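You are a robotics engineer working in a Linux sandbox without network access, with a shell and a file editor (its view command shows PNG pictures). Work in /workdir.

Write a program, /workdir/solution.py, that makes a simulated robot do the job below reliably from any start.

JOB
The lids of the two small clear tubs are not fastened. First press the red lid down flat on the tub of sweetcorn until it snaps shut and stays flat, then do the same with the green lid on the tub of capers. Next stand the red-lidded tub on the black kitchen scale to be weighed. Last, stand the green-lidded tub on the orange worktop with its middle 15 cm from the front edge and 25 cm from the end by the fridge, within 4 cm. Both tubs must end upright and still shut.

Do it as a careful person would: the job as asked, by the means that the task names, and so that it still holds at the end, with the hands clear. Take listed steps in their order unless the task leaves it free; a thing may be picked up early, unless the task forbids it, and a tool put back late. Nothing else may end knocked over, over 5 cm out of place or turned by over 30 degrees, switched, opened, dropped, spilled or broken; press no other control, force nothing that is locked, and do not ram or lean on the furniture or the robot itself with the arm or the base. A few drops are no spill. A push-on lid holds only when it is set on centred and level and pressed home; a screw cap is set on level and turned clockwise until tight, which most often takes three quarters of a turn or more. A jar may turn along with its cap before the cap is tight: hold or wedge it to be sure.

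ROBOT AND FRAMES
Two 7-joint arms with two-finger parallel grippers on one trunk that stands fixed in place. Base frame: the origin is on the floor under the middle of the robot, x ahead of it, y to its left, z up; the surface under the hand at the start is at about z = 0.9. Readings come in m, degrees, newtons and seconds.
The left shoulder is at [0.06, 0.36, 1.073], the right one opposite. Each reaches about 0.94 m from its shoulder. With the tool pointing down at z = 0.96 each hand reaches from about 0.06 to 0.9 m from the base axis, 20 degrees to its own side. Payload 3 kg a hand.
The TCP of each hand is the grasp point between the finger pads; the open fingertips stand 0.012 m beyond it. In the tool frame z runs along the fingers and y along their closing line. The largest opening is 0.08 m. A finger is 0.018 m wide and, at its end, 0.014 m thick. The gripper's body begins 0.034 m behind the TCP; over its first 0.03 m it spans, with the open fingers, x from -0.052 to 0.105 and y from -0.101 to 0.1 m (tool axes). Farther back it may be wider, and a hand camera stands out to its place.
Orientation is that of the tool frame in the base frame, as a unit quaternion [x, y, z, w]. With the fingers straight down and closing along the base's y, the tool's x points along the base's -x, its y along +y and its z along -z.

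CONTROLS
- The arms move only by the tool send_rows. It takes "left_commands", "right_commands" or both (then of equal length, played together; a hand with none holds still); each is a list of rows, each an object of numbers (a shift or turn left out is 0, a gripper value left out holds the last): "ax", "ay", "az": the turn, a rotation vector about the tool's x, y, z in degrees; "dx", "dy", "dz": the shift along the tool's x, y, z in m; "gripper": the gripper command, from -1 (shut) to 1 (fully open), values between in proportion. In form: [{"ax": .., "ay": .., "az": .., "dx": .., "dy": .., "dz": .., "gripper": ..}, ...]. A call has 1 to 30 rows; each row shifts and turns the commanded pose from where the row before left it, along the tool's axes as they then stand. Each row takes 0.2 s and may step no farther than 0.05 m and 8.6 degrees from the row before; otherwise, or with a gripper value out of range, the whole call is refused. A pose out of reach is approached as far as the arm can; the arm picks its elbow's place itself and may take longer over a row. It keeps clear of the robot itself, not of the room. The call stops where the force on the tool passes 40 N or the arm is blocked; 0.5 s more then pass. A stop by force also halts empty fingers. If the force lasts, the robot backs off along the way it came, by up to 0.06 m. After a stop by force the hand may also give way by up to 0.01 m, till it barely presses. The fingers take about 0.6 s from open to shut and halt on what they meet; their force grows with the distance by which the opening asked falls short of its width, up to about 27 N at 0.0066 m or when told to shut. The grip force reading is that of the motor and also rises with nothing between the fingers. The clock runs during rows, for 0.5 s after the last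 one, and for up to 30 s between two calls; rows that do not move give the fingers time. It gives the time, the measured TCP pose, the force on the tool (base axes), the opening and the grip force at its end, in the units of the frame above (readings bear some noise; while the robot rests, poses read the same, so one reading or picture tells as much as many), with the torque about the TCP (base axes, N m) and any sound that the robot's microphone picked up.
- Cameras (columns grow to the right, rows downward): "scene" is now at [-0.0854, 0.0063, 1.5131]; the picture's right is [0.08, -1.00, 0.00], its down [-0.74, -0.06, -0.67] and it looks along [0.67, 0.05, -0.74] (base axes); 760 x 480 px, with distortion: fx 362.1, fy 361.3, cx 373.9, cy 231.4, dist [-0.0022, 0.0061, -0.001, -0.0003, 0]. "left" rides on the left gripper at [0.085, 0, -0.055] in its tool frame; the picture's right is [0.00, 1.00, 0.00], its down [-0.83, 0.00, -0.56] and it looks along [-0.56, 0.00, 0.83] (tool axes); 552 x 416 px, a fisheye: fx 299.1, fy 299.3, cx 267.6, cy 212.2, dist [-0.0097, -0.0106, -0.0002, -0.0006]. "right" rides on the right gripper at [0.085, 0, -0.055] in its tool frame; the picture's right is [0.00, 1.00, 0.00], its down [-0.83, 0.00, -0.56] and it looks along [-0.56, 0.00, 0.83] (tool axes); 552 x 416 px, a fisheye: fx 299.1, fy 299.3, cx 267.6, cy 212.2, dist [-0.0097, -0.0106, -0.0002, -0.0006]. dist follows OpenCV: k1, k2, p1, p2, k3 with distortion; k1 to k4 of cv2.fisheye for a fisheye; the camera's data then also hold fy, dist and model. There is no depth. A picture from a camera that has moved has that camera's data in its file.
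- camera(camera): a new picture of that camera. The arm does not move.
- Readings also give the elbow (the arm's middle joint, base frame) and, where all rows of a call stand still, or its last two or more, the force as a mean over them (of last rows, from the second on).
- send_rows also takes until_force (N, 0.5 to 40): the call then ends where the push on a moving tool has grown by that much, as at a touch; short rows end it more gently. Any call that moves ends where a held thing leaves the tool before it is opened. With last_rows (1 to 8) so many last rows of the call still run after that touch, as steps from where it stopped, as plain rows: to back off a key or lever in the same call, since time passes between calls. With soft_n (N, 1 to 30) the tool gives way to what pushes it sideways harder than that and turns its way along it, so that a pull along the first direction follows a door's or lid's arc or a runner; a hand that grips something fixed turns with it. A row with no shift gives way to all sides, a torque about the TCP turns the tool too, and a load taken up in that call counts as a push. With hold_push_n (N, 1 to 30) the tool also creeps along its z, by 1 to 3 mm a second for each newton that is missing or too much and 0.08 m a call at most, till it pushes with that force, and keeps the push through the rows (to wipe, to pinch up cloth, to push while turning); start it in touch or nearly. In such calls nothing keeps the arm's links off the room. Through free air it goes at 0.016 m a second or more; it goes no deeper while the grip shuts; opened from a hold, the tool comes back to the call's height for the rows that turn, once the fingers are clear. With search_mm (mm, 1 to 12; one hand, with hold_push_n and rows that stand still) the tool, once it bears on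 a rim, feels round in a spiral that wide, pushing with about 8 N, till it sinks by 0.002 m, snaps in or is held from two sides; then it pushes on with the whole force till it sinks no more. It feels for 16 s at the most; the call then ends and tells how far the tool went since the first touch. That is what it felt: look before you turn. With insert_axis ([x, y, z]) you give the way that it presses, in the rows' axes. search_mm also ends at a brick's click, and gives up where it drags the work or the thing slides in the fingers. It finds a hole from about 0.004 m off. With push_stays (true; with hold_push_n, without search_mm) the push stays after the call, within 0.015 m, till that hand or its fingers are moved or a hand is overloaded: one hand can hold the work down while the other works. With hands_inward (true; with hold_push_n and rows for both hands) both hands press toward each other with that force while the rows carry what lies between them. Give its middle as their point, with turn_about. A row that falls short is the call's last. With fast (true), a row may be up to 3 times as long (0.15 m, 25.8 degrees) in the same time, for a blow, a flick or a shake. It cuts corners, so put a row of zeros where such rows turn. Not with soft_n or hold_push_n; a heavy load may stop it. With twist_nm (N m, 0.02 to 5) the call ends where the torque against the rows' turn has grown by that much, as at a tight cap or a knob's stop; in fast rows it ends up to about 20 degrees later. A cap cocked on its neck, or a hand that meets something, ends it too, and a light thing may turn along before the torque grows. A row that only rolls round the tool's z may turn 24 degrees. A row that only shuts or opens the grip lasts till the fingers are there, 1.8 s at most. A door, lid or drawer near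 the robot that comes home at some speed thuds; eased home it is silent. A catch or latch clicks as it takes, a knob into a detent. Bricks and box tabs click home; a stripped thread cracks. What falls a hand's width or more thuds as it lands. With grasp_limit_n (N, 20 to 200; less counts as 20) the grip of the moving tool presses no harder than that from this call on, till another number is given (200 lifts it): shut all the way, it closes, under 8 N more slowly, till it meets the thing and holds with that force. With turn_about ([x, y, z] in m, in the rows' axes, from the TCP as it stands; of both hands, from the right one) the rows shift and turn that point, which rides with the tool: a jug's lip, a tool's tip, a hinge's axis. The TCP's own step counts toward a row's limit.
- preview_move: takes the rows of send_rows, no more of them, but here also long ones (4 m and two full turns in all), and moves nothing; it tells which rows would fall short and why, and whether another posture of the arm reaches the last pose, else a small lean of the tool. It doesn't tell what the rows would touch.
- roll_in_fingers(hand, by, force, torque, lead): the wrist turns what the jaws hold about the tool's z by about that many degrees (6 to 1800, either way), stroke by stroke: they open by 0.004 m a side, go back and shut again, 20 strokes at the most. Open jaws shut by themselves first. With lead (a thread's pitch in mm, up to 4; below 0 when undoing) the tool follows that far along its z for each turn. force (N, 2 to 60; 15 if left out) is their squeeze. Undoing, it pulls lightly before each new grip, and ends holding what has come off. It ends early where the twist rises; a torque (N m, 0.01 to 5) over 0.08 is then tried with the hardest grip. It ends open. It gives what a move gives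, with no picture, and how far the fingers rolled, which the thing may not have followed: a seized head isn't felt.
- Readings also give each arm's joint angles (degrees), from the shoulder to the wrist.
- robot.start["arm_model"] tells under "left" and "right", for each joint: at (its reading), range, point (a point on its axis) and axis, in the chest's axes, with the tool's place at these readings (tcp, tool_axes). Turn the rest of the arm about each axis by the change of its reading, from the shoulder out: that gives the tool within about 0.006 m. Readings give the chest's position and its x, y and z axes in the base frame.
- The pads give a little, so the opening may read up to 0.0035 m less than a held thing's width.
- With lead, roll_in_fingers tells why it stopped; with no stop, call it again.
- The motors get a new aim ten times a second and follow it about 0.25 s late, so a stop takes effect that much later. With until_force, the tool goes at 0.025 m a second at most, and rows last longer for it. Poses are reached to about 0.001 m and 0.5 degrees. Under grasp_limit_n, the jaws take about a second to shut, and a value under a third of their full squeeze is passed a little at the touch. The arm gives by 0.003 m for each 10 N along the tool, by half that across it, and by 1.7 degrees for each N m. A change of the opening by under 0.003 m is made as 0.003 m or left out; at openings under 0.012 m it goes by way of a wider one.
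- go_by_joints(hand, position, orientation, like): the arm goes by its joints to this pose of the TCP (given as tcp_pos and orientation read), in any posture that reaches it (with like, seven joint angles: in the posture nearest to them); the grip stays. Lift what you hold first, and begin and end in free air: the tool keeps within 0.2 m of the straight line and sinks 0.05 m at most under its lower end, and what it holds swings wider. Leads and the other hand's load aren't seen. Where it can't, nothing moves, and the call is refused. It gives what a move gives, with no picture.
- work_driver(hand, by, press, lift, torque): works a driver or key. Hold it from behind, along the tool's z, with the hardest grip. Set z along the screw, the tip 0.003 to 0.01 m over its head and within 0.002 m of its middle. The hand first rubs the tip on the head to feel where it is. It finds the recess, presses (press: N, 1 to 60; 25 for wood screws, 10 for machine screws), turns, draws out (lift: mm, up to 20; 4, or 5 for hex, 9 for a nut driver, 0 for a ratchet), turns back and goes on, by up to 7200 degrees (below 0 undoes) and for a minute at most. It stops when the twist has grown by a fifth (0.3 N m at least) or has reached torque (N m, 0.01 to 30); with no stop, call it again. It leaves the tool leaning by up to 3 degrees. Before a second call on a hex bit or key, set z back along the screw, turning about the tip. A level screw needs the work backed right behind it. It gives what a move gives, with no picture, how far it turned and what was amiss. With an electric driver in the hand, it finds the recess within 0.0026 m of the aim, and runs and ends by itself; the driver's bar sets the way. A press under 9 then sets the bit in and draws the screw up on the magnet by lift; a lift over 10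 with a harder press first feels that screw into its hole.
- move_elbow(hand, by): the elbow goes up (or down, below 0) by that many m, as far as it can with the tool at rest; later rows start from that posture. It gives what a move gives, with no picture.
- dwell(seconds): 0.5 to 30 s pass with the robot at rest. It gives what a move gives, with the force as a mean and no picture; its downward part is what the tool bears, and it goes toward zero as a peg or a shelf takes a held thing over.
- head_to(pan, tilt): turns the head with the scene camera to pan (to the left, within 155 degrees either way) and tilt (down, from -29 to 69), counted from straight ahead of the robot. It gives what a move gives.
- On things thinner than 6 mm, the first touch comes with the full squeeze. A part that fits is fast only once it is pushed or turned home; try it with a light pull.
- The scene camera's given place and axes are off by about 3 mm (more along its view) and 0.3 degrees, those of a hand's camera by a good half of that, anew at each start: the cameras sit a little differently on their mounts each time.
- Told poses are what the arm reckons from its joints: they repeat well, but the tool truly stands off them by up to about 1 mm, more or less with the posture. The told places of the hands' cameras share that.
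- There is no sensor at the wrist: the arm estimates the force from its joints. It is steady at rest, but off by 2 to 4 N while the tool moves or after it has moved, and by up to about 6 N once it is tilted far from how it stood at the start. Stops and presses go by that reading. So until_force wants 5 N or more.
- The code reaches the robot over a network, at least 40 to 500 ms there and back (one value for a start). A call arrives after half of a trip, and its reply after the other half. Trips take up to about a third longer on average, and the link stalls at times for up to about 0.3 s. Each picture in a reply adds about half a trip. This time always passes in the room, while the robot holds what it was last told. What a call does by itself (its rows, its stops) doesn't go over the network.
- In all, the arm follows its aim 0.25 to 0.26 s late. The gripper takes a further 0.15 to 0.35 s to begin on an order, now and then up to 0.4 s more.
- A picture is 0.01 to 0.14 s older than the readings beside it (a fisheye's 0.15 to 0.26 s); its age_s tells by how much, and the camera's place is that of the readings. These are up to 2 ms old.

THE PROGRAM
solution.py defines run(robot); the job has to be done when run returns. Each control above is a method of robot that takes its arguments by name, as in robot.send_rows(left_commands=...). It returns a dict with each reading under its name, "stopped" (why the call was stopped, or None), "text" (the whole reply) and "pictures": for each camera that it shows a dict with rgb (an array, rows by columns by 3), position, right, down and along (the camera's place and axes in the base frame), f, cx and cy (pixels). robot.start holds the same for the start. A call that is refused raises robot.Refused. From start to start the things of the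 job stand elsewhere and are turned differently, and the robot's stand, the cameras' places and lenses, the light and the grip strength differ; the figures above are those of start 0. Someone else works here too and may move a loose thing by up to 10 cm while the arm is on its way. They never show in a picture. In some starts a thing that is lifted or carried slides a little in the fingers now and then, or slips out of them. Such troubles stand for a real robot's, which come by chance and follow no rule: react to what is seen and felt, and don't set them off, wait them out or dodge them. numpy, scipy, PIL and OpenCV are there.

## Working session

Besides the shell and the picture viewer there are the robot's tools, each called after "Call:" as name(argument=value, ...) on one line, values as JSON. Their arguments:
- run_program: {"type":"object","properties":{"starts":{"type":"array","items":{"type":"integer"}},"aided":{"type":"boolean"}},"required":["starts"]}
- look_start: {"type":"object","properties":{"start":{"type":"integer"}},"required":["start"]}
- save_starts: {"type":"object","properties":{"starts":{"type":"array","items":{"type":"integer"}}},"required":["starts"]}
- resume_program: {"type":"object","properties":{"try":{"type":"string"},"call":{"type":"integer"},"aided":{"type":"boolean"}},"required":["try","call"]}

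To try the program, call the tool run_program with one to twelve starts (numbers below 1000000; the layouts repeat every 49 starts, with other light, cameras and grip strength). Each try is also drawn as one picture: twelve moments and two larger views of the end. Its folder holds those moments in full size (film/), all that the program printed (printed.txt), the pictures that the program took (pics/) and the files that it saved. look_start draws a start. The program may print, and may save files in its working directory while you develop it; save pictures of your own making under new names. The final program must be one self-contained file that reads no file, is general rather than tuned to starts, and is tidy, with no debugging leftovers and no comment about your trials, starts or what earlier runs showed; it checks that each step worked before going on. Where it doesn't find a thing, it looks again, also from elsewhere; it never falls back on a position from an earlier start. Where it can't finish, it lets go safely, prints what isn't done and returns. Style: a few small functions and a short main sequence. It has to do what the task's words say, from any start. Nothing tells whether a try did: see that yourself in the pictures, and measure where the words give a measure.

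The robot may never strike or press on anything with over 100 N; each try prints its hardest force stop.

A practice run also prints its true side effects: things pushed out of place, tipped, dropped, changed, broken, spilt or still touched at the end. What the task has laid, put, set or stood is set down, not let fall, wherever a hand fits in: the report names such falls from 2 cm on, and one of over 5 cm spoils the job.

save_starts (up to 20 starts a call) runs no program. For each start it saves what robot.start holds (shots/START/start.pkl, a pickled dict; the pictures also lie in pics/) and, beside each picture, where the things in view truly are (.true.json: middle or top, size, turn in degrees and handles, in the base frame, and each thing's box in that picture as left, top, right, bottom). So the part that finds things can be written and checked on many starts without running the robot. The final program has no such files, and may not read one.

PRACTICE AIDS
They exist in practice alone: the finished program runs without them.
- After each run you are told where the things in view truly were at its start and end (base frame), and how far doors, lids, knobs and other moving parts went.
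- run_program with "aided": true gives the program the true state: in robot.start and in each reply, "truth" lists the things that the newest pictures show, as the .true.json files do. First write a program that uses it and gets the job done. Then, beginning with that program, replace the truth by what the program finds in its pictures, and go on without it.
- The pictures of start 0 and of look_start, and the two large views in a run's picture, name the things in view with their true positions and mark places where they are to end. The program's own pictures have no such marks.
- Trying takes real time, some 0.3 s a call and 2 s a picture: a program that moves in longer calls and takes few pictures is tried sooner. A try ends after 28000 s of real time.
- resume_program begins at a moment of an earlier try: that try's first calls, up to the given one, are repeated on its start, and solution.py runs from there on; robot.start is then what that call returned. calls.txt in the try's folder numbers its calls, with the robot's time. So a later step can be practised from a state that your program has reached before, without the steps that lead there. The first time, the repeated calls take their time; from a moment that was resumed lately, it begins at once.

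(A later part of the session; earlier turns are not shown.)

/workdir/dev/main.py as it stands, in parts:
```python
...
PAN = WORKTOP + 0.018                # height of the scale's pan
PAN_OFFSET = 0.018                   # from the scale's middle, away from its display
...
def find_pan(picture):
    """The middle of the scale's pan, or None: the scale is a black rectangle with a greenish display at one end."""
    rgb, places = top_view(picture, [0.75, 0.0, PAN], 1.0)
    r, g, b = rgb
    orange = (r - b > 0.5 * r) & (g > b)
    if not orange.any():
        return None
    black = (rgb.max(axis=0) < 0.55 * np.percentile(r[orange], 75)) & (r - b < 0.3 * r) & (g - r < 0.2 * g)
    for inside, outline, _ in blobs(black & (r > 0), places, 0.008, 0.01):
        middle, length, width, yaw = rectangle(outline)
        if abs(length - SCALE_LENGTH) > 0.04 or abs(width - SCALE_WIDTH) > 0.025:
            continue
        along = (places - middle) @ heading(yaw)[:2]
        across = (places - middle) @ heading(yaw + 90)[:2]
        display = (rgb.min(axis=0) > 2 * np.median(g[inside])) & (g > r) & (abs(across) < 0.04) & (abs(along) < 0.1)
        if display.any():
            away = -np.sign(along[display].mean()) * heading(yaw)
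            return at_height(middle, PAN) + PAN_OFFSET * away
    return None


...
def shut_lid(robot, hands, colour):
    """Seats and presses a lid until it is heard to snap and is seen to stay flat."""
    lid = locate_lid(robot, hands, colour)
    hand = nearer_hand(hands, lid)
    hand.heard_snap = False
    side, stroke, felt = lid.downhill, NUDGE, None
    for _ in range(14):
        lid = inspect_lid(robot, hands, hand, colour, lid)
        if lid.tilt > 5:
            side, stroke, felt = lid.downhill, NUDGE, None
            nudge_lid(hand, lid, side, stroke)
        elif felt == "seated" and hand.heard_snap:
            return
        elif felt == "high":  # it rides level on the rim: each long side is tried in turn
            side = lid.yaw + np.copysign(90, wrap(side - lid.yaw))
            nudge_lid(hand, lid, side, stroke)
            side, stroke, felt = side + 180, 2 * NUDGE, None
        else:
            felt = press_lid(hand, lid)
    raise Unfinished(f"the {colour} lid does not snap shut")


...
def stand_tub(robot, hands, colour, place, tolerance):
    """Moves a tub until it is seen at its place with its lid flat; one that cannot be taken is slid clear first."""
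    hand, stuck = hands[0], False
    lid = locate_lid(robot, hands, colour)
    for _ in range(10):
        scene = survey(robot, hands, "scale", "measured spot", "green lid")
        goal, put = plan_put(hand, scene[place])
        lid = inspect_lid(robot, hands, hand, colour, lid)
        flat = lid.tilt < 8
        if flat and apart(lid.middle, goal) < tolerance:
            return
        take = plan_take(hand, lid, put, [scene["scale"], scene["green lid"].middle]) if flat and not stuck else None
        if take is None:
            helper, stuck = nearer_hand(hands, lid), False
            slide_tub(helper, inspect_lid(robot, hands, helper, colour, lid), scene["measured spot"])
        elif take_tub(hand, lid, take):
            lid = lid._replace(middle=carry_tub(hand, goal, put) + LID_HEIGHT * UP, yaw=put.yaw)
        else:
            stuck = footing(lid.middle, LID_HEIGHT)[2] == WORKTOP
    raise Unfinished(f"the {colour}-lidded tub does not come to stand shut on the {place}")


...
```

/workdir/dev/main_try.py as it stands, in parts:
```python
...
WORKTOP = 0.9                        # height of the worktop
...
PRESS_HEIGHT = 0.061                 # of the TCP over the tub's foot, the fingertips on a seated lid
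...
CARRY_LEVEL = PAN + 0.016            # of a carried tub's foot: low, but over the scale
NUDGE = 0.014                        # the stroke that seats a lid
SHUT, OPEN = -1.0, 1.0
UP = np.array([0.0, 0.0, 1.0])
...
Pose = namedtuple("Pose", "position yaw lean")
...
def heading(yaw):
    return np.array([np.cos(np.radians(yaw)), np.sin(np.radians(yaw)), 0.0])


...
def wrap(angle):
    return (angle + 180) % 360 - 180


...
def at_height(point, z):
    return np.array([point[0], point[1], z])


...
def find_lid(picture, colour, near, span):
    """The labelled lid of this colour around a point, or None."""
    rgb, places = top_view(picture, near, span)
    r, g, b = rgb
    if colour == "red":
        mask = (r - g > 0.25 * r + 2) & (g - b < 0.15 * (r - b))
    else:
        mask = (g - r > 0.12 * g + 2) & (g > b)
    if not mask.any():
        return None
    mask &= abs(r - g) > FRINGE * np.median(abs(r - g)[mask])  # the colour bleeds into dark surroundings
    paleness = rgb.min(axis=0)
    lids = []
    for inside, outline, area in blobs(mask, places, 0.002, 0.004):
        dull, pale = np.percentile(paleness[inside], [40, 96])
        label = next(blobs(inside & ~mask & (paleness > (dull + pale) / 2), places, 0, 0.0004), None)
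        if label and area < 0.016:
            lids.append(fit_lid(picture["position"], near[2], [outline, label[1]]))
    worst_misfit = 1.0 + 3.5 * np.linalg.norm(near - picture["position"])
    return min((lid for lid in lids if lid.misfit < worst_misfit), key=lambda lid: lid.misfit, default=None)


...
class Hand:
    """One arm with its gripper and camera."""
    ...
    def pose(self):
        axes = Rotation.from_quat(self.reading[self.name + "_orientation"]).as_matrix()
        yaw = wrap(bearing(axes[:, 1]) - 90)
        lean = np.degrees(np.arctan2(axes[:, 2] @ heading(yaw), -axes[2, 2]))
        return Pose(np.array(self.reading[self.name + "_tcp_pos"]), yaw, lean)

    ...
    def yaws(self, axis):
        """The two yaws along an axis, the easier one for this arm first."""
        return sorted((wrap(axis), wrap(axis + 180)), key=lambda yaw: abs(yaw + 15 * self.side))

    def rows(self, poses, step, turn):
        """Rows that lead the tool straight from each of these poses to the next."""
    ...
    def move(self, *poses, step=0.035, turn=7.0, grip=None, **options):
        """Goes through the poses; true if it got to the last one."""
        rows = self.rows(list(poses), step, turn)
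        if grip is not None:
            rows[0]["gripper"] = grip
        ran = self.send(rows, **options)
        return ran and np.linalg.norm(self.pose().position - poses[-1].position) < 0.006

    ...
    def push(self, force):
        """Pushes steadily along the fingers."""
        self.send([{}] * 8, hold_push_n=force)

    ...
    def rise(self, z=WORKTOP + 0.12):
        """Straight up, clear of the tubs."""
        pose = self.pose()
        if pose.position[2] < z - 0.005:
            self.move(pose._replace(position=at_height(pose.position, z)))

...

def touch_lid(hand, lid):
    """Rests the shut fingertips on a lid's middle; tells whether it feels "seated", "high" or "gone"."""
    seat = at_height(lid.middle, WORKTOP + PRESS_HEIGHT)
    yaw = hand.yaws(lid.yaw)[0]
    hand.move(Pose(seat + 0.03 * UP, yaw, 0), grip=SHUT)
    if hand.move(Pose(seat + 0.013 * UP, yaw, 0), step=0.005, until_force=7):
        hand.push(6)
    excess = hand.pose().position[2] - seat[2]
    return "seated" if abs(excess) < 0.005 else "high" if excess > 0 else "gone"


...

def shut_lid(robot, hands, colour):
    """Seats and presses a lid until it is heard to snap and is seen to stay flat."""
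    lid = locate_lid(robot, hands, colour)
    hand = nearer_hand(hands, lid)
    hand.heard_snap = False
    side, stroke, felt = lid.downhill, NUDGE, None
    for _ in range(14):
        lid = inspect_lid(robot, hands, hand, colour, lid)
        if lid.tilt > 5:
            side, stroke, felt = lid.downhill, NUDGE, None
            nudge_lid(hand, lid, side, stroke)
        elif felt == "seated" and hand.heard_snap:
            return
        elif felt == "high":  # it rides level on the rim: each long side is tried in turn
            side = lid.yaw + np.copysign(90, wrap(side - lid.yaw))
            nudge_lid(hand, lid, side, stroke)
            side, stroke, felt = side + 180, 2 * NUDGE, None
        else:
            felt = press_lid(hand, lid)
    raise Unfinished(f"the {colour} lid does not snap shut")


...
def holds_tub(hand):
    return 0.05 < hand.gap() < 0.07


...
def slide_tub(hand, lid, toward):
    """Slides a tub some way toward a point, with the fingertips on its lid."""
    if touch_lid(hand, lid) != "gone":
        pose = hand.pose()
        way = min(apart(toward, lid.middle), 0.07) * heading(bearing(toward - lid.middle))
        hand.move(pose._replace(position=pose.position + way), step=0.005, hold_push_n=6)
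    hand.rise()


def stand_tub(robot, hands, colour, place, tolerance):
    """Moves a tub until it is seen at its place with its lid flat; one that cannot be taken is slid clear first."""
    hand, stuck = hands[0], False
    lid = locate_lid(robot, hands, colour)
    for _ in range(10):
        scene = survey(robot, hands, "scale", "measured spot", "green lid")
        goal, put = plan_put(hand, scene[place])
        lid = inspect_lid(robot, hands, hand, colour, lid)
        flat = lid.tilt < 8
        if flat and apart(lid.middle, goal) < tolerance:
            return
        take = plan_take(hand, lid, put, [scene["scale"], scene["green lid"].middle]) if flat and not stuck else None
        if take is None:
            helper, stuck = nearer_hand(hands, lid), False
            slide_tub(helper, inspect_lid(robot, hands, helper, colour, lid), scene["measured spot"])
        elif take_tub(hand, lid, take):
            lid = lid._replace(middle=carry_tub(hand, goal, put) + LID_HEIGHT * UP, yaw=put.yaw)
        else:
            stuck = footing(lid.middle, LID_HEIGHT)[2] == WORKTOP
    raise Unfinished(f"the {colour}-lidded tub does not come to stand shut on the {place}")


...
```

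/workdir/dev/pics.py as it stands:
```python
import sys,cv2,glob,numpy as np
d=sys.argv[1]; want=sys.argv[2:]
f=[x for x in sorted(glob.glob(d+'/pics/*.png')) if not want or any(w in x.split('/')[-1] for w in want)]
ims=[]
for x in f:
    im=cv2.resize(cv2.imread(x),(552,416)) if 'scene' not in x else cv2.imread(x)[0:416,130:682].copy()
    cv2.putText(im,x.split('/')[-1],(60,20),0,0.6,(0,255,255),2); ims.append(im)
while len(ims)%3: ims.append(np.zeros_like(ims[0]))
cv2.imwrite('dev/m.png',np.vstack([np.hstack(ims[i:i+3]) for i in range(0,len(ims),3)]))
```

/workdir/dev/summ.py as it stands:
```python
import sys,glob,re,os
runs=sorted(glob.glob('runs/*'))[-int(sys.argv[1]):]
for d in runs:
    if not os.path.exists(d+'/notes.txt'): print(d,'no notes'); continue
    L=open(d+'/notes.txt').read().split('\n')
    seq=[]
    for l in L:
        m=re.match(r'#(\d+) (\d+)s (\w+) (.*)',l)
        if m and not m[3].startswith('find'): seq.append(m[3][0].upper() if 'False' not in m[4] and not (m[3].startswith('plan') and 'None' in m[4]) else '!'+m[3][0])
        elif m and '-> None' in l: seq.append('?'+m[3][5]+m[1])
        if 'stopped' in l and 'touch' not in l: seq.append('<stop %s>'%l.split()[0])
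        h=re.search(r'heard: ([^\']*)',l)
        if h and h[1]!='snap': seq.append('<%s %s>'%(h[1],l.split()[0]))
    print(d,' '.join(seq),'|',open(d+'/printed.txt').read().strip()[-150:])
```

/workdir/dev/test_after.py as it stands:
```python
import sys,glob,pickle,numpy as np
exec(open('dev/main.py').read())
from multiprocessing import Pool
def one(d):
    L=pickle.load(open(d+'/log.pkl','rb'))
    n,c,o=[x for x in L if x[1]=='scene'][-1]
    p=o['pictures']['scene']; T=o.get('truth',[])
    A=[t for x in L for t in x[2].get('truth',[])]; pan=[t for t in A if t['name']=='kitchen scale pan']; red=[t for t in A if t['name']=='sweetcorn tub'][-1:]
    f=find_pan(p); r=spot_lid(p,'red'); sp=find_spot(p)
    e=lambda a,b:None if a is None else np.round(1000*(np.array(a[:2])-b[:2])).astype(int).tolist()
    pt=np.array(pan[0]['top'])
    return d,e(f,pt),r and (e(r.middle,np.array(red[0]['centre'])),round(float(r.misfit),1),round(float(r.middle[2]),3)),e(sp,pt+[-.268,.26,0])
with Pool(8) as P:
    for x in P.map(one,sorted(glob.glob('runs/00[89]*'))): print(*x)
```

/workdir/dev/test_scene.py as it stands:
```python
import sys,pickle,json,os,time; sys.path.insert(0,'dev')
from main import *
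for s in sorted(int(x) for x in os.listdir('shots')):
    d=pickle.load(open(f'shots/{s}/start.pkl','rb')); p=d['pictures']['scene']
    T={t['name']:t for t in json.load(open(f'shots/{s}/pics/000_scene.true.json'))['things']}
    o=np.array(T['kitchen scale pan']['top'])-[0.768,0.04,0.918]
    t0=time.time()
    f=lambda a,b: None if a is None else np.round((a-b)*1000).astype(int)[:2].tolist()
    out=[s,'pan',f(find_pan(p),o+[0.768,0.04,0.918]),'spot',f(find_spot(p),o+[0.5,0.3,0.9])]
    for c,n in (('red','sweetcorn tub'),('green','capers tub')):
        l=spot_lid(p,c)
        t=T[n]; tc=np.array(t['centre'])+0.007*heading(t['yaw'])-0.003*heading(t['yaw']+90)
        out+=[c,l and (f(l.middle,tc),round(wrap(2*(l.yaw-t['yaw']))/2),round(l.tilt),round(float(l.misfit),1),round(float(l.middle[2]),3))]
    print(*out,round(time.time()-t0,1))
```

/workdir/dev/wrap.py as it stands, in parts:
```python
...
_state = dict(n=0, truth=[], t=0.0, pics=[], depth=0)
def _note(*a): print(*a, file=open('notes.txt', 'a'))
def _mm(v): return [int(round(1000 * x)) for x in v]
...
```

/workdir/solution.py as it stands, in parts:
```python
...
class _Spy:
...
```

```bash
cd /workdir && sed 's/FRINGE \* np.median/0.5 * np.median/' dev/main_try.py > dev/main.py && python - <<'E'
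s=open('dev/main.py').read()
def sub(a,b):
    global s
    assert s.count(a)==1,(s.count(a),a)
    s=s.replace(a,b)
def between(a,b,new):
    global s
    i=s.index(a); j=s.index(b,i) if b else len(s)
    s=s[:i]+new+s[j:]
between('def touch_lid(','def shut_lid(','''def feel_lid(hand):
    """Whether the fingertips, pushing down, rest on a "seated" lid, on a "high" one, or on "none"."""
    excess = hand.pose().position[2] - WORKTOP - PRESS_HEIGHT
    return "seated" if abs(excess) < 0.005 else "high" if excess > 0 else "none"


def touch_lid(hand, lid):
    """Rests the shut fingertips lightly on a lid's middle."""
    seat = at_height(lid.middle, WORKTOP + PRESS_HEIGHT)
    yaw = hand.yaws(lid.yaw)[0]
    hand.move(Pose(seat + 0.03 * UP, yaw, 0), grip=SHUT)
    if hand.move(Pose(seat + 0.004 * UP, yaw, 0), step=0.003, until_force=7):
        hand.push(8)


def press_lid(hand, lid):
    """Presses a seated lid home, harder if it has not snapped; tells how it felt."""
    touch_lid(hand, lid)
    if feel_lid(hand) == "seated":
        hand.push(16)
    if feel_lid(hand) == "seated" and not hand.heard_snap:
        hand.push(30)
    felt = feel_lid(hand)
    hand.rise()
    return felt


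''')
sub('''    if touch_lid(hand, lid) != "gone":
''','''    touch_lid(hand, lid)
    if feel_lid(hand) != "none":
''')
sub('step=0.005, hold_push_n=6)','step=0.005, hold_push_n=8)')
sub('if lid.tilt > 5:','if lid.tilt > FLAT_TILT:')
sub('flat = lid.tilt < 8','flat = lid.tilt < FLAT_TILT')
sub('''NUDGE = 0.014 ''','''FLAT_TILT = 6.0                      # a lid that seems to tilt less lies flat
NUDGE = 0.014 ''')
open('dev/main.py','w').write(s)
E
python dev/test_after.py | awk '{printf "%s%s%s ",$4,$5,$6}'; echo; python dev/test_scene.py | sed -E 's/.*red//' | awk '{printf "%s%s %s %s|%s%s %s %s  ",$1,$2,$3,$5,$8,$9,$10,$12}'
cat > dev/fuzz.py <<'E'

# ======== development only: injected troubles
import json as _json
_PLAN = _json.loads('''__PLAN__''')
_plain_run = run
def run(robot):
    key = int(round(1e4 * sum(abs(x) for x in robot.start["left_tcp_pos"] + robot.start["right_tcp_pos"]) + 1e3 * robot.start["pictures"]["scene"]["f"]))
    rng = np.random.default_rng(key + _PLAN["seed"])
    done = {}
    def once(tag):
        done[tag] = done.get(tag, 0) + 1
        return done[tag] == 1
    def shift(lo, hi):
        return rng.uniform(lo, hi) * heading(rng.uniform(0, 360))
    G = globals()
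    def mislead(name, lo, hi):
        f = G[name]
        def g(hand, lid, *a):
            if once((name, done.get("colour"))):
                d = shift(lo, hi)
                _note(f"#{_state['n']} {_state['t']:.0f}s INJECT {name} off by {_mm(d)} (lid yaw {lid.yaw:.0f})")
                lid = lid._replace(middle=lid.middle + d)
            return f(hand, lid, *a)
        G[name] = g
    f0 = G["inspect_lid"]
    def inspect(robot, hands, hand, colour, lid):
        done["colour"] = colour
        return f0(robot, hands, hand, colour, lid)
    G["inspect_lid"] = inspect
    for name in ("nudge_lid", "press_lid", "take_tub"):
        if name in _PLAN: mislead(name, *_PLAN[name])
    if "side" in _PLAN:
        f1 = G["nudge_lid"]
        def nudge(hand, lid, side, stroke):
            if once(("side", done.get("colour"))):
                d = rng.choice(_PLAN["side"]); _note(f"#{_state['n']} {_state['t']:.0f}s INJECT side {d}"); side = side + d
            return f1(hand, lid, side, stroke)
        G["nudge_lid"] = nudge
    if "stuck" in _PLAN:
        f2 = G["plan_take"]
        G["plan_take"] = lambda *a: None if once(("stuck", done.get("colour"))) else f2(*a)
    if "slip" in _PLAN:
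        f3 = Hand.send
        def send(self, rows, **o):
            if holds_tub(self) and len(rows) > 9 and not o and once(("slip", done.get("colour"))):
                k = int(rng.uniform(*_PLAN["slip"]) * len(rows))
                _note(f"#{_state['n']} {_state['t']:.0f}s INJECT slip at row {k}/{len(rows)}")
                f3(self, rows[:k] + [{"gripper": 1.0}, {}, {}, {"dz": -0.003}, {"dz": 0.003}])
                return False
            return f3(self, rows, **o)
        Hand.send = send
    if "goal" in _PLAN:
        f4 = G["carry_tub"]
        def carry(hand, goal, put):
            if once(("goal", done.get("colour"))) and done["colour"] == "red":
                d = shift(*_PLAN["goal"]); _note(f"#{_state['n']} {_state['t']:.0f}s INJECT goal off by {_mm(d)}"); goal = goal + d
            return f4(hand, goal, put)
        G["carry_tub"] = carry
    _plain_run(robot)
E
cat > dev/build.sh <<'E'
#!/bin/bash
cd /workdir; cat dev/main.py dev/wrap.py > solution.py
[ -n "$1" ] && python - "$1" <<'P'
import sys; open('solution.py','a').write(open('dev/fuzz.py').read().replace('__PLAN__',sys.argv[1]))
P
true
E
chmod +x dev/build.sh; dev/build.sh '{"seed":1,"side":[60,90,-66,120,180,-120],"stuck":1,"slip":[0.1,0.7]}'
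```

```text
([-7,2],1.3, ([0,-2],1.4, ([18,7],1.3, ([-11,3],1.6, ([-7,1],1.8, ([-5,1],1.8, ([17,8],1.8, ([-12,-1],1.5, ([24,-1],1.8, ([30,3],1.4, ([41,7],1.3, ([-2,2],1.5, ([-4,-1],1.4, ([-1,-1],1.4, ([0,-3],1.4, ([-10,-3],1.6, ([2,2],1.6, ([-7,-6],1.5, ([-4,-4],1.3, ([0,-4],1.5, ([9,6],1.7, ([0,-1],1.4, ([-12,-1],1.3, ([4,2],1.5, 
([3,4], 1, 0.9,|([6,2], 6, 1.1,  ([10,1], 3, 1.4,|([11,-2], 7, 1.1,  ([11,-2], 2, 0.9,|([10,-5], -1, 1.2,  ([10,1], -3, 1.7,|([9,0], 9, 1.4,  ([4,7], -1, 0.9,|([6,4], 2, 1.7,  ([3,0], 2, 1.3,|([3,-1], 0, 1.7,  ([8,-1], 2, 1.6,|([7,-2], 7, 1.2,  ([8,3], 3, 0.8,|([10,-1], 0, 1.7,  ([18,5], 1, 1.3,|([17,1], 0, 1.1,  ([6,6], 3, 0.7,|([5,4], 1, 1.4,  ([1,7], 7, 1.1,|([0,5], -12, 1.4,  ([2,4], -3, 1.4,|([0,4], 0, 1.1,  ([7,0], 2, 0.8,|([6,0], 8, 1.4,  ([8,-1], 1, 1.1,|([6,-2], 4, 1.5,  ([7,2], 4, 0.8,|([8,-1], -2, 1.5,  ([10,0], 0, 0.9,|([11,-2], 6, 1.1,  ([4,-2], 4, 1.0,|([4,-4], 0, 1.1,  ([12,4], 2, 0.8,|([11,0], -11, 1.4,  ([8,-5], 1, 1.0,|([6,-6], 4, 0.9,  ([9,-2], -1, 1.2,|([7,-4], 6, 1.3,  ([9,-2], 4, 0.8,|([10,-4], 2, 1.5,  ([20,8], 4, 1.4,|([17,4], 8, 1.2,  ([6,1], -2, 0.7,|([4,-5], -6, 1.2,  ([0,1], 4, 0.8,|([-1,-1], -2, 1.2,  ([17,3], -1, 1.6,|([15,0], 0, 1.6,  ([7,0], 2, 1.1,|([7,-1], 6, 1.6,  ([9,6], 2, 0.9,|([10,4], 0, 1.4,  ([9,9], -1, 1.0,|([10,6], 4, 1.0,  ([10,2], 4, 1.7,|([9,1], -2, 1.2,  ([3,1], 0, 1.1,|([1,-1], -5, 1.1,  
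```

Call:
run_program(starts=[28,50,53,56,59], aided=true)

```text
start 28: the program ran to its end; ended at 239 s after 126 calls; force stops 0; side effects: none; picture: runs/017_start28/film.png
truly, at the start (base frame, m): sweetcorn tub middle [0.66, 0.139, 0.922], turned -24.0 degrees; capers tub middle [0.624, -0.045, 0.922], turned -111.0 degrees; kitchen scale pan top [0.868, 0.09, 0.918], turned -90.0 degrees; left end of the worktop top [0.86, 0.27, 0.9], turned -90.0 degrees; lid middle [0.619, -0.05, 0.952], turned -110.0 degrees; lid middle [0.665, 0.134, 0.952], turned -23.0 degrees; slice of bread middle [0.809, 0.309, 0.913]; side plate middle [0.81, 0.31, 0.91], turned -90.0 degrees; gherkin piece middle [0.784, -0.237, 0.931], turned 54.0 degrees; gherkin piece middle [0.779, -0.259, 0.929], turned -108.0 degrees; gherkin piece middle [0.777, -0.279, 0.929], turned -19.0 degrees; toaster browning dial middle [0.887, 0.45, 0.938], turned to 100.0 degrees (shut 0.0, open 250.0); gherkin piece middle [0.797, -0.238, 0.93], turned 23.0 degrees; gherkin bowl middle [0.785, -0.257, 0.92], turned -90.0 degrees; top left unit drawer middle [0.693, 0.35, 0.78], slid to 0.0 (shut 0.0, open 0.475); gherkin piece middle [0.795, -0.269, 0.926], turned -119.0 degrees
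truly, at the end (base frame, m): sweetcorn tub middle [0.661, 0.2, 0.922], turned -13.0 degrees; capers tub middle [0.644, 0.108, 0.922], turned -100.0 degrees; kitchen scale pan top [0.868, 0.09, 0.918], turned -90.0 degrees; left end of the worktop top [0.86, 0.27, 0.9], turned -90.0 degrees; lid middle [0.661, 0.2, 0.943], turned -12.0 degrees; olive middle [0.779, -0.441, 0.927], turned -82.0 degrees; anchovy fillet middle [0.765, -0.341, 0.912], turned -91.0 degrees; lid middle [0.64, 0.104, 0.95], turned -91.0 degrees; olive middle [0.789, -0.422, 0.926], turned -11.0 degrees; olive middle [0.792, -0.463, 0.931], turned 0.0 degrees; anchovy fillet middle [0.774, -0.324, 0.914], turned -90.0 degrees; olive bowl middle [0.79, -0.44, 0.92], turned -90.0 degrees; anchovy dish middle [0.779, -0.335, 0.911], turned -90.0 degrees; anchovy fillet middle [0.779, -0.341, 0.912], turned -93.0 degrees; anchovy fillet middle [0.783, -0.332, 0.913], turned -88.0 degrees; anchovy fillet middle [0.784, -0.344, 0.914], turned -90.0 degrees
truly, parts that move: toaster browning dial turns from 0 (shut) to 250 (open) degrees: 100 at the start, 100 to 100 on the way, 100 at the end; top left unit drawer slides from 0 (shut) to 475 (open) mm: 0 at the start, 0 to 0 on the way, 0 at the end; kitchen scale tare button slides from 0 (shut) to 2 (open) mm: -0 at the start, -0 to -0 on the way, -0 at the end; second left unit drawer slides from 0 (shut) to 475 (open) mm: 0 at the start, 0 to 0 on the way, 0 at the end
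Stopped: the green lid does not snap shut. Not done: shutting the green lid; standing the red-lidded tub on the scale; standing the green-lidded tub on its spot; checking the tub on the scale.

start 50: the program ran to its end; ended at 149 s after 99 calls; force stops 0; side effects: none; picture: runs/017_start50/film.png
truly, at the start (base frame, m): sweetcorn tub middle [0.578, 0.14, 0.922], turned -19.0 degrees; capers tub middle [0.58, -0.07, 0.922], turned -90.0 degrees; kitchen scale pan top [0.818, 0.09, 0.918], turned -90.0 degrees; left end of the worktop top [0.81, 0.27, 0.9], turned -90.0 degrees; lid middle [0.577, -0.077, 0.952], turned -89.0 degrees; lid middle [0.583, 0.135, 0.952], turned -18.0 degrees; kitchen scale tare button middle [0.714, 0.035, 0.919], slid to -0.0 (shut 0.0, open 0.002); gherkin piece middle [0.734, -0.237, 0.931], turned 54.0 degrees; gherkin piece middle [0.722, -0.244, 0.927], turned 126.0 degrees; gherkin piece middle [0.747, -0.238, 0.93], turned 23.0 degrees; teaspoon middle [0.74, -0.045, 0.907], turned -2.0 degrees; gherkin piece middle [0.729, -0.259, 0.929], turned -108.0 degrees; gherkin piece middle [0.739, -0.25, 0.928], turned -69.0 degrees; gherkin piece middle [0.718, -0.271, 0.922], turned -56.0 degrees; chilli sauce dish middle [0.792, -0.256, 0.957], turned -90.0 degrees; gherkin bowl middle [0.735, -0.257, 0.92], turned -90.0 degrees
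truly, at the end (base frame, m): sweetcorn tub middle [0.668, 0.109, 0.934], turned -41.0 degrees; capers tub middle [0.579, -0.064, 0.922], turned -91.0 degrees; kitchen scale pan top [0.818, 0.09, 0.918], turned -90.0 degrees; left end of the worktop top [0.81, 0.27, 0.9], turned -90.0 degrees; olive middle [0.729, -0.441, 0.927], turned -82.0 degrees; anchovy fillet middle [0.715, -0.341, 0.912], turned -91.0 degrees; olive middle [0.739, -0.422, 0.926], turned -11.0 degrees; olive middle [0.742, -0.463, 0.931], turned 0.0 degrees; anchovy fillet middle [0.724, -0.324, 0.914], turned -90.0 degrees; olive bowl middle [0.74, -0.44, 0.92], turned -90.0 degrees; anchovy dish middle [0.729, -0.335, 0.911], turned -90.0 degrees; anchovy fillet middle [0.729, -0.341, 0.912], turned -93.0 degrees; olive middle [0.748, -0.438, 0.921], turned -96.0 degrees; anchovy fillet middle [0.733, -0.332, 0.913], turned -88.0 degrees; anchovy fillet middle [0.734, -0.344, 0.914], turned -90.0 degrees; anchovy fillet middle [0.736, -0.348, 0.909], turned -93.0 degrees
truly, parts that move: kitchen scale tare button slides from 0 (shut) to 2 (open) mm: -0 at the start, -0 to -0 on the way, -0 at the end; top left unit drawer slides from 0 (shut) to 475 (open) mm: 0 at the start, 0 to 0 on the way, 0 at the end; second left unit drawer slides from 0 (shut) to 475 (open) mm: 0 at the start, 0 to 0 on the way, 0 at the end; toaster browning dial turns from 0 (shut) to 250 (open) degrees: 100 at the start, 100 to 100 on the way, 100 at the end
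Stopped: the scale was not found. Not done: standing the red-lidded tub on the scale; standing the green-lidded tub on its spot; checking the tub on the scale.

start 53: the program ran to its end; ended at 218 s after 133 calls; force stops 0; side effects: none; picture: runs/017_start53/film.png
truly, at the start (base frame, m): sweetcorn tub middle [0.53, 0.1, 0.922], turned -90.0 degrees; capers tub middle [0.494, -0.106, 0.922], turned 170.0 degrees; kitchen scale pan top [0.768, 0.04, 0.918], turned -90.0 degrees; left end of the worktop top [0.76, 0.22, 0.9], turned -90.0 degrees; gherkin piece middle [0.684, -0.287, 0.931], turned 54.0 degrees; gherkin piece middle [0.663, -0.299, 0.927], turned 34.0 degrees; gherkin piece middle [0.672, -0.294, 0.927], turned 126.0 degrees; gherkin piece middle [0.697, -0.288, 0.93], turned 23.0 degrees; chilli sauce dish middle [0.742, -0.306, 0.957], turned -90.0 degrees; gherkin piece middle [0.679, -0.309, 0.929], turned -108.0 degrees; gherkin piece middle [0.689, -0.3, 0.928], turned -69.0 degrees; gherkin piece middle [0.664, -0.308, 0.92], turned -87.0 degrees; gherkin piece middle [0.705, -0.306, 0.931], turned -159.0 degrees; gherkin piece middle [0.703, -0.298, 0.927], turned 21.0 degrees; gherkin piece middle [0.681, -0.322, 0.928], turned -129.0 degrees; gherkin piece middle [0.677, -0.329, 0.929], turned -19.0 degrees
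truly, at the end (base frame, m): sweetcorn tub middle [0.532, 0.094, 0.922], turned -88.0 degrees; capers tub middle [0.533, -0.288, 0.922], turned 173.0 degrees; kitchen scale pan top [0.768, 0.04, 0.918], turned -90.0 degrees; left end of the worktop top [0.76, 0.22, 0.9], turned -90.0 degrees; lid middle [0.528, -0.283, 0.949], turned -177.0 degrees; anchovy fillet middle [0.665, -0.391, 0.912], turned -91.0 degrees; anchovy fillet middle [0.674, -0.374, 0.914], turned -90.0 degrees; gherkin piece middle [0.679, -0.309, 0.929], turned -108.0 degrees; olive middle [0.679, -0.491, 0.927], turned -82.0 degrees; gherkin piece middle [0.672, -0.294, 0.927], turned 126.0 degrees; olive middle [0.689, -0.472, 0.926], turned -11.0 degrees; anchovy fillet middle [0.679, -0.391, 0.912], turned -93.0 degrees; anchovy dish middle [0.679, -0.385, 0.911], turned -90.0 degrees; anchovy fillet middle [0.683, -0.382, 0.913], turned -88.0 degrees; gherkin piece middle [0.684, -0.287, 0.931], turned 54.0 degrees; anchovy fillet middle [0.684, -0.394, 0.914], turned -90.0 degrees
truly, parts that move: kitchen scale tare button slides from 0 (shut) to 2 (open) mm: -0 at the start, -0 to -0 on the way, -0 at the end; top left unit drawer slides from 0 (shut) to 475 (open) mm: 0 at the start, 0 to 0 on the way, 0 at the end; toaster browning dial turns from 0 (shut) to 250 (open) degrees: 100 at the start, 100 to 100 on the way, 100 at the end; second left unit drawer slides from 0 (shut) to 475 (open) mm: 0 at the start, 0 to 0 on the way, 0 at the end
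Stopped: the green lid does not snap shut. Not done: shutting the green lid; standing the red-lidded tub on the scale; standing the green-lidded tub on its spot; checking the tub on the scale.

start 56: the program ran to its end; ended at 344 s after 179 calls; force stops 0; side effects: none; picture: runs/017_start56/film.png
truly, at the start (base frame, m): sweetcorn tub middle [0.545, 0.035, 0.922], turned 167.0 degrees; capers tub middle [0.557, -0.178, 0.922], turned -178.0 degrees; kitchen scale pan top [0.818, -0.01, 0.918], turned -90.0 degrees; left end of the worktop top [0.81, 0.17, 0.9], turned -90.0 degrees; slice of bread middle [0.759, 0.21, 0.913]; side plate middle [0.76, 0.21, 0.91], turned -90.0 degrees; lid middle [0.539, 0.039, 0.952], turned 168.0 degrees; lid middle [0.55, -0.175, 0.952], turned -177.0 degrees; gherkin piece middle [0.722, -0.344, 0.927], turned 126.0 degrees; gherkin piece middle [0.734, -0.337, 0.931], turned 54.0 degrees; toaster browning dial middle [0.837, 0.35, 0.938], turned to 100.0 degrees (shut 0.0, open 250.0); gherkin piece middle [0.729, -0.359, 0.929], turned -108.0 degrees; gherkin piece middle [0.727, -0.379, 0.929], turned -19.0 degrees; gherkin piece middle [0.747, -0.338, 0.93], turned 23.0 degrees; gherkin piece middle [0.739, -0.35, 0.928], turned -69.0 degrees; gherkin piece middle [0.718, -0.371, 0.922], turned -56.0 degrees
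truly, at the end (base frame, m): sweetcorn tub middle [0.812, -0.008, 0.94], turned 154.0 degrees; capers tub middle [0.55, 0.243, 0.922], turned 167.0 degrees; kitchen scale pan top [0.818, -0.01, 0.918], turned -90.0 degrees; left end of the worktop top [0.81, 0.17, 0.9], turned -90.0 degrees; lid middle [0.55, 0.243, 0.943], turned 167.0 degrees; gherkin piece middle [0.718, -0.371, 0.922], turned -56.0 degrees; gherkin piece middle [0.727, -0.379, 0.929], turned -19.0 degrees; gherkin piece middle [0.729, -0.359, 0.929], turned -108.0 degrees; anchovy fillet middle [0.715, -0.44, 0.912], turned -91.0 degrees; anchovy fillet middle [0.724, -0.424, 0.914], turned -90.0 degrees; gherkin bowl middle [0.735, -0.357, 0.92], turned -90.0 degrees; gherkin piece middle [0.745, -0.369, 0.926], turned -119.0 degrees; anchovy dish middle [0.729, -0.435, 0.911], turned -90.0 degrees; anchovy fillet middle [0.729, -0.441, 0.912], turned -93.0 degrees; gherkin piece middle [0.747, -0.338, 0.93], turned 23.0 degrees; anchovy fillet middle [0.733, -0.431, 0.913], turned -88.0 degrees
truly, parts that move: toaster browning dial turns from 0 (shut) to 250 (open) degrees: 100 at the start, 100 to 100 on the way, 100 at the end; kitchen scale tare button slides from 0 (shut) to 2 (open) mm: -0 at the start, -0 to -0 on the way, -0 at the end; top left unit drawer slides from 0 (shut) to 475 (open) mm: 0 at the start, 0 to 0 on the way, 0 at the end; second left unit drawer slides from 0 (shut) to 475 (open) mm: 0 at the start, 0 to 0 on the way, 0 at the end; toaster cancel button slides from 0 (shut) to 2 (open) mm: -0 at the start, -0 to -0 on the way, -0 at the end; dial turns from 0 (shut) to 355 (open) degrees: 0 at the start, 0 to 0 on the way, 0 at the end
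Done.

start 59: the program ran to its end; ended at 299 s after 185 calls; force stops 0; side effects: none; picture: runs/017_start59/film.png
truly, at the start (base frame, m): sweetcorn tub middle [0.614, 0.089, 0.922], turned -46.0 degrees; capers tub middle [0.606, -0.122, 0.922], turned 53.0 degrees; kitchen scale pan top [0.868, 0.04, 0.918], turned -90.0 degrees; left end of the worktop top [0.86, 0.22, 0.9], turned -90.0 degrees; lid middle [0.612, -0.118, 0.952], turned 54.0 degrees; lid middle [0.617, 0.082, 0.952], turned -45.0 degrees; gherkin piece middle [0.784, -0.287, 0.931], turned 54.0 degrees; gherkin piece middle [0.772, -0.294, 0.927], turned 126.0 degrees; gherkin piece middle [0.797, -0.288, 0.93], turned 23.0 degrees; gherkin piece middle [0.779, -0.309, 0.929], turned -108.0 degrees; kitchen scale tare button middle [0.764, -0.015, 0.919], slid to -0.0 (shut 0.0, open 0.002); gherkin piece middle [0.789, -0.3, 0.928], turned -69.0 degrees; gherkin piece middle [0.768, -0.321, 0.922], turned -56.0 degrees; teaspoon middle [0.79, -0.095, 0.907], turned -2.0 degrees; gherkin piece middle [0.777, -0.329, 0.929], turned -19.0 degrees; gherkin bowl middle [0.785, -0.307, 0.92], turned -90.0 degrees
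truly, at the end (base frame, m): sweetcorn tub middle [0.856, 0.035, 0.94], turned -23.0 degrees; capers tub middle [0.601, 0.29, 0.922], turned -7.0 degrees; kitchen scale pan top [0.868, 0.04, 0.918], turned -90.0 degrees; left end of the worktop top [0.86, 0.22, 0.9], turned -90.0 degrees; lid middle [0.601, 0.29, 0.943], turned -7.0 degrees; anchovy fillet middle [0.765, -0.391, 0.912], turned -91.0 degrees; gherkin piece middle [0.768, -0.321, 0.922], turned -56.0 degrees; gherkin piece middle [0.777, -0.329, 0.929], turned -19.0 degrees; anchovy fillet middle [0.774, -0.374, 0.914], turned -90.0 degrees; gherkin piece middle [0.779, -0.309, 0.929], turned -108.0 degrees; olive middle [0.779, -0.491, 0.927], turned -82.0 degrees; anchovy dish middle [0.779, -0.385, 0.911], turned -90.0 degrees; anchovy fillet middle [0.779, -0.391, 0.912], turned -93.0 degrees; olive middle [0.789, -0.472, 0.926], turned -11.0 degrees; anchovy fillet middle [0.783, -0.382, 0.913], turned -88.0 degrees; anchovy fillet middle [0.784, -0.394, 0.914], turned -90.0 degrees
truly, parts that move: kitchen scale tare button slides from 0 (shut) to 2 (open) mm: -0 at the start, -0 to -0 on the way, -0 at the end; top left unit drawer slides from 0 (shut) to 475 (open) mm: 0 at the start, 0 to 0 on the way, 0 at the end; toaster browning dial turns from 0 (shut) to 250 (open) degrees: 100 at the start, 100 to 100 on the way, 100 at the end; toaster cancel button slides from 0 (shut) to 2 (open) mm: -0 at the start, -0 to -0 on the way, -0 at the end; second left unit drawer slides from 0 (shut) to 475 (open) mm: 0 at the start, 0 to 0 on the way, 0 at the end; dial turns from 0 (shut) to 355 (open) degrees: 0 at the start, 0 to 0 on the way, 0 at the end; toaster lever slides from 0 (shut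) to 76 (open) mm: -0 at the start, -0 to -0 on the way, -0 at the end
Done.
```

```bash
cd /workdir && python dev/summ.py 5; for d in $(ls -d runs/* | tail -5); do grep -h INJECT $d/notes.txt | cut -d' ' -f1,4- | tr '\n' ';'; echo; done
```

```text
runs/017_start28 I N P I N N N N N N N N N N N N N N |  Not done: shutting the green lid; standing the red-lidded tub on the scale; standing the green-lidded tub on its spot; checking the tub on the scale.
runs/017_start50 I N P I N P S P T I C ?p82 ?p87 ?p92 ?p97 | the scale was not found. Not done: standing the red-lidded tub on the scale; standing the green-lidded tub on its spot; checking the tub on the scale.
runs/017_start53 I N N P I N N N N N N N N N N N N N N |  Not done: shutting the green lid; standing the red-lidded tub on the scale; standing the green-lidded tub on its spot; checking the tub on the scale.
runs/017_start56 I N N P I N P S P T I C P T C S P T I C P T C | Done.
runs/017_start59 I N N P I N N P S P T I C P T C S P T I C P T C | Done.
#7 side 90;#29 side 120;
#7 side 60;#29 side 60;#75 slip at row 7/14;
#7 side -120;#36 side 120;
#7 side -120;#35 side 90;#80 slip at row 5/15;#140 slip at row 12/18;
#7 side 120;#35 side -66;#88 slip at row 1/14;#146 slip at row 9/17;
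```

```bash
cd /workdir && cat > dev/rel.py <<'E'
import sys,re,numpy as np
for d in sys.argv[1:]:
    print(d)
    n=0
    for l in open(d+'/notes.txt'):
        if 'INJECT' in l or re.match(r'#\d+ \d+s (press|slide|take|carry)',l): print('   ',l.strip()[:90]); continue
        m=re.match(r'#(\d+) \d+s find_lid (\w+) -> Lid\[(.*?)\] y(\S+) t(\S+) d(\S+) m(\S+) ::(.*)',l)
        if not m or m[3].endswith(('946','964')) and float(m[7])>0.7: continue
        T=[(x[0],np.array(eval(x[1])),float(x[2]),x[3]) for x in re.findall(r'(\w+) (\[.*?\]) y(\S+) t(\d*)',m[8])]
        p=np.array(eval(m[3])); lids=[t for t in T if t[0]=='lid']; tubs=[t for t in T if t[0]==('swe' if m[2]=='red' else 'cap')]
        if not lids or not tubs: continue
        lid=min(lids,key=lambda t:np.linalg.norm(t[1]-p)); tub=tubs[0]
        a=np.radians(tub[2]); R=np.array([[np.cos(a),np.sin(a)],[-np.sin(a),np.cos(a)]])
        w=lambda x:(x+180)%360-180
        print(f"  #{m[1]} {m[2]} off {np.round(R@(lid[1]-tub[1])[:2]).astype(int).tolist()} z{lid[1][2]} twist {w(lid[2]-tub[2]):.0f} tilt {lid[3]} (tub {tub[1].tolist()} t{tub[3]}) | seen t{m[5]} down {w(float(m[6])-tub[2]):.0f} z{p[2]}")
E
python dev/rel.py runs/017_start53 | head -11; python dev/rel.py runs/017_start28 | head -11;  python dev/rel.py runs/017_start56 | grep -v "^  #.*tilt 0 " | head -20; python dev/rel.py runs/017_start59 | head -12; python dev/pics.py runs/017_start50 $(ls runs/017_start50/pics | grep scene.png | tail -3 | cut -c1-3)
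```

```text
runs/017_start53
  #7 red off [7, -3] z952 twist 1 tilt 12 (tub [530, 100, 922] t0) | seen t11.5 down -38 z953
    #7 10s INJECT side -120
  #14 red off [8, -4] z952 twist 2 tilt 13 (tub [532, 86, 922] t0) | seen t11.7 down -39 z953
  #21 red off [0, 0] z945 twist 0 tilt 0 (tub [532, 94, 922] t0) | seen t0.8 down 44 z948
    #27 46s press_lid -> seated
  #30 red off [0, 0] z943 twist 0 tilt 0 (tub [532, 94, 922] t0) | seen t0.8 down 36 z947
  #36 green off [7, -3] z952 twist 1 tilt 12 (tub [494, -106, 922] t0) | seen t13.0 down -38 z953
    #36 57s INJECT side 120
  #43 green off [12, -10] z949 twist 10 tilt 11 (tub [496, -96, 922] t0) | seen t11.6 down -55 z949
  #50 green off [6, -4] z949 twist 12 tilt 9 (tub [496, -104, 922] t0) | seen t9.9 down -51 z949
runs/017_start28
  #7 red off [7, -3] z952 twist 1 tilt 12 (tub [660, 139, 922] t0) | seen t12.7 down -41 z955
    #7 11s INJECT side 90
  #14 red off [-1, 0] z945 twist 0 tilt 0 (tub [650, 140, 922] t0) | seen t1.4 down -78 z948
    #20 40s press_lid -> seated
  #23 red off [0, 0] z943 twist 0 tilt 0 (tub [650, 140, 922] t0) | seen t1.7 down -72 z947
  #29 green off [6, -3] z952 twist 1 tilt 12 (tub [624, -45, 922] t0) | seen t12.8 down -34 z951
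    #29 53s INJECT side 120
  #36 green off [12, -10] z949 twist 9 tilt 11 (tub [611, -40, 922] t0) | seen t11.5 down -52 z948
  #43 green off [7, -4] z949 twist 13 tilt 9 (tub [616, -41, 922] t0) | seen t9.7 down -43 z948
  #50 green off [4, -4] z949 twist 10 tilt 9 (tub [618, -31, 922] t0) | seen t9.2 down -47 z948
runs/017_start56
  #7 red off [7, -3] z952 twist 1 tilt 12 (tub [545, 35, 922] t0) | seen t13.1 down -39 z952
    #7 11s INJECT side -120
  #14 red off [7, -5] z952 twist 1 tilt 13 (tub [529, 36, 922] t0) | seen t12.3 down -37 z952
    #26 48s press_lid -> seated
  #35 green off [7, -3] z952 twist 1 tilt 12 (tub [557, -178, 922] t0) | seen t13.1 down -36 z953
    #35 60s INJECT side 90
    #47 84s press_lid -> seated
    #66 116s slide_tub -> None
    #79 142s take_tub -> True
    #80 143s INJECT slip at row 5/15
    #83 149s carry_tub -> [630, 66, 918]
    #96 175s take_tub -> True
    #103 190s carry_tub -> [811, -7, 918]
    #126 241s slide_tub -> None
    #139 269s take_tub -> True
    #140 271s INJECT slip at row 12/18
    #143 278s carry_tub -> [556, 126, 900]
    #156 302s take_tub -> True
    #163 317s carry_tub -> [551, 243, 900]
runs/017_start59
  #7 red off [7, -3] z952 twist 1 tilt 12 (tub [614, 89, 922] t0) | seen t11.9 down -34 z952
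    #7 10s INJECT side 120
  #14 red off [11, -11] z949 twist 8 tilt 11 (tub [605, 80, 922] t0) | seen t11.3 down -50 z947
  #21 red off [-1, -1] z945 twist 0 tilt 0 (tub [602, 82, 922] t0) | seen t1.3 down -4 z945
    #26 40s press_lid -> seated
  #29 red off [0, 0] z943 twist 0 tilt 0 (tub [602, 82, 922] t0) | seen t1.3 down 64 z943
  #35 green off [7, -2] z952 twist 1 tilt 12 (tub [606, -122, 922] t0) | seen t12.2 down -36 z953
    #35 52s INJECT side -66
  #42 green off [7, 0] z949 twist 0 tilt 8 (tub [596, -114, 922] t0) | seen t7.6 down -5 z948
  #49 green off [0, 0] z945 twist 0 tilt 0 (tub [590, -121, 922] t0) | seen t1.1 down 16 z947
    #54 82s press_lid -> seated
```

View /workdir/dev/m.png

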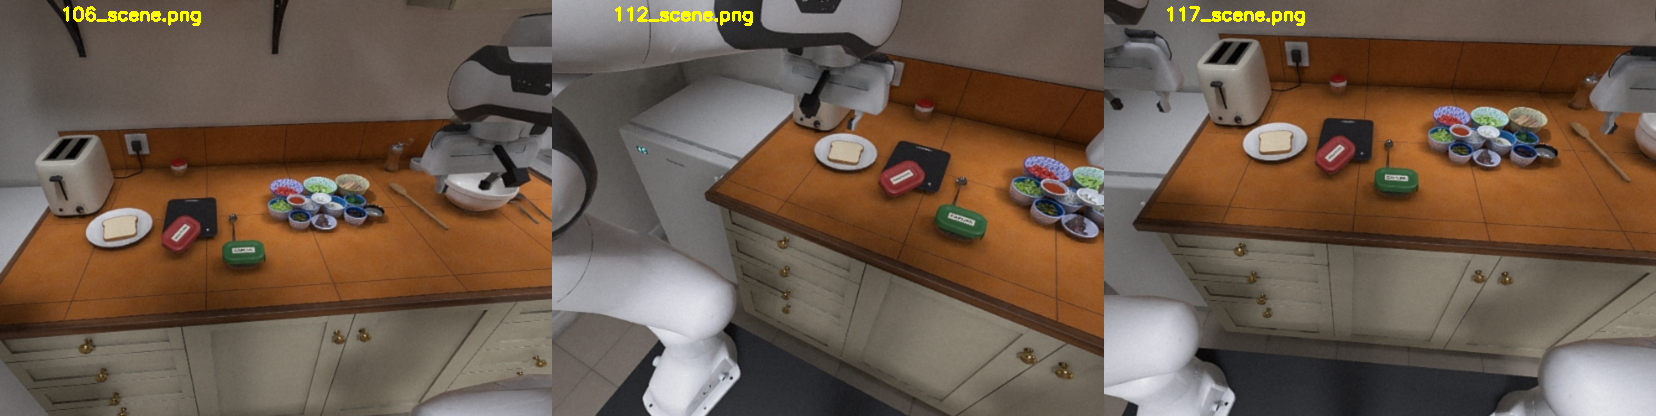

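```bash
cd /workdir && python - <<'E'
s=open('dev/main.py').read()
def sub(a,b):
    global s
    assert s.count(a)==1,(s.count(a),a)
    s=s.replace(a,b)
sub('''        if display.any():
            away = -np.sign(along[display].mean()) * heading(yaw)
            return at_height(middle, PAN) + PAN_OFFSET * away
''','''        front = along[display].mean() if display.any() else -heading(yaw)[0]  # if hidden, it faces the robot
        return at_height(middle, PAN) - np.sign(front) * PAN_OFFSET * heading(yaw)
''')
sub('for _ in range(14):','for _ in range(10):')
open('dev/main.py','w').write(s)
E
cat > dev/moved.py <<'E'
import glob,re,numpy as np
for d in sorted(glob.glob('runs/00[789]*')+glob.glob('runs/017*')):
    last={}; prev=None
    for l in open(d+'/notes.txt'):
        m=re.match(r'    #(\d+) \d+s (\w) (\[.*?\]).*::(.*)',l)
        if not m: continue
        tcp=np.array(eval(m[3]))
        for x in re.findall(r'(swe|cap|kit) (\[.*?\])',m[4]):
            p=np.array(eval(x[1]))
            if x[0] in last and np.linalg.norm(p-last[x[0]])>8 and (tcp[2]>985 or np.linalg.norm((tcp-p)[:2])>120): print(d,m[1],x[0],last[x[0]],p,tcp)
            last[x[0]]=p
E
python dev/moved.py | grep -v "017_start\(28\|53\)" | head; dev/build.sh '{"seed":1,"side":[60,90,-66,120,180,-120],"stuck":1,"slip":[0.1,0.7]}'; sed -i 's/^def run(robot):\n    key/XX/' solution.py; python - <<'E'
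s=open('/workdir/solution.py').read()
s+='''
def run(robot):
    spy = _Spy(robot)
    hands = [Hand(spy, "left"), Hand(spy, "right")]
    stand_tub(spy, hands, "red", "scale", 0.04)
    print("ok")
'''
open('/workdir/solution.py','w').write(s)
E
grep -n "carry_tub" runs/017_start50/notes.txt
```

```text
runs/017_start50 78 swe [689 140 946] [669 109 934] [ 688.2  150.8 1020.9]
runs/017_start56 83 swe [635  77 933] [640  95 922] [ 623.8   67.4 1020.6]
runs/017_start56 143 cap [554 114 933] [551  94 922] [ 556.   126.8 1020.1]
runs/017_start56 168 cap [551  94 922] [550 243 922] [ 550.3  243.7 1065.6]
runs/017_start59 149 cap [593 141 933] [585 160 922] [ 599.9  129.1 1020.2]
87:#78 120s carry_tub -> [688, 150, 918] 
```

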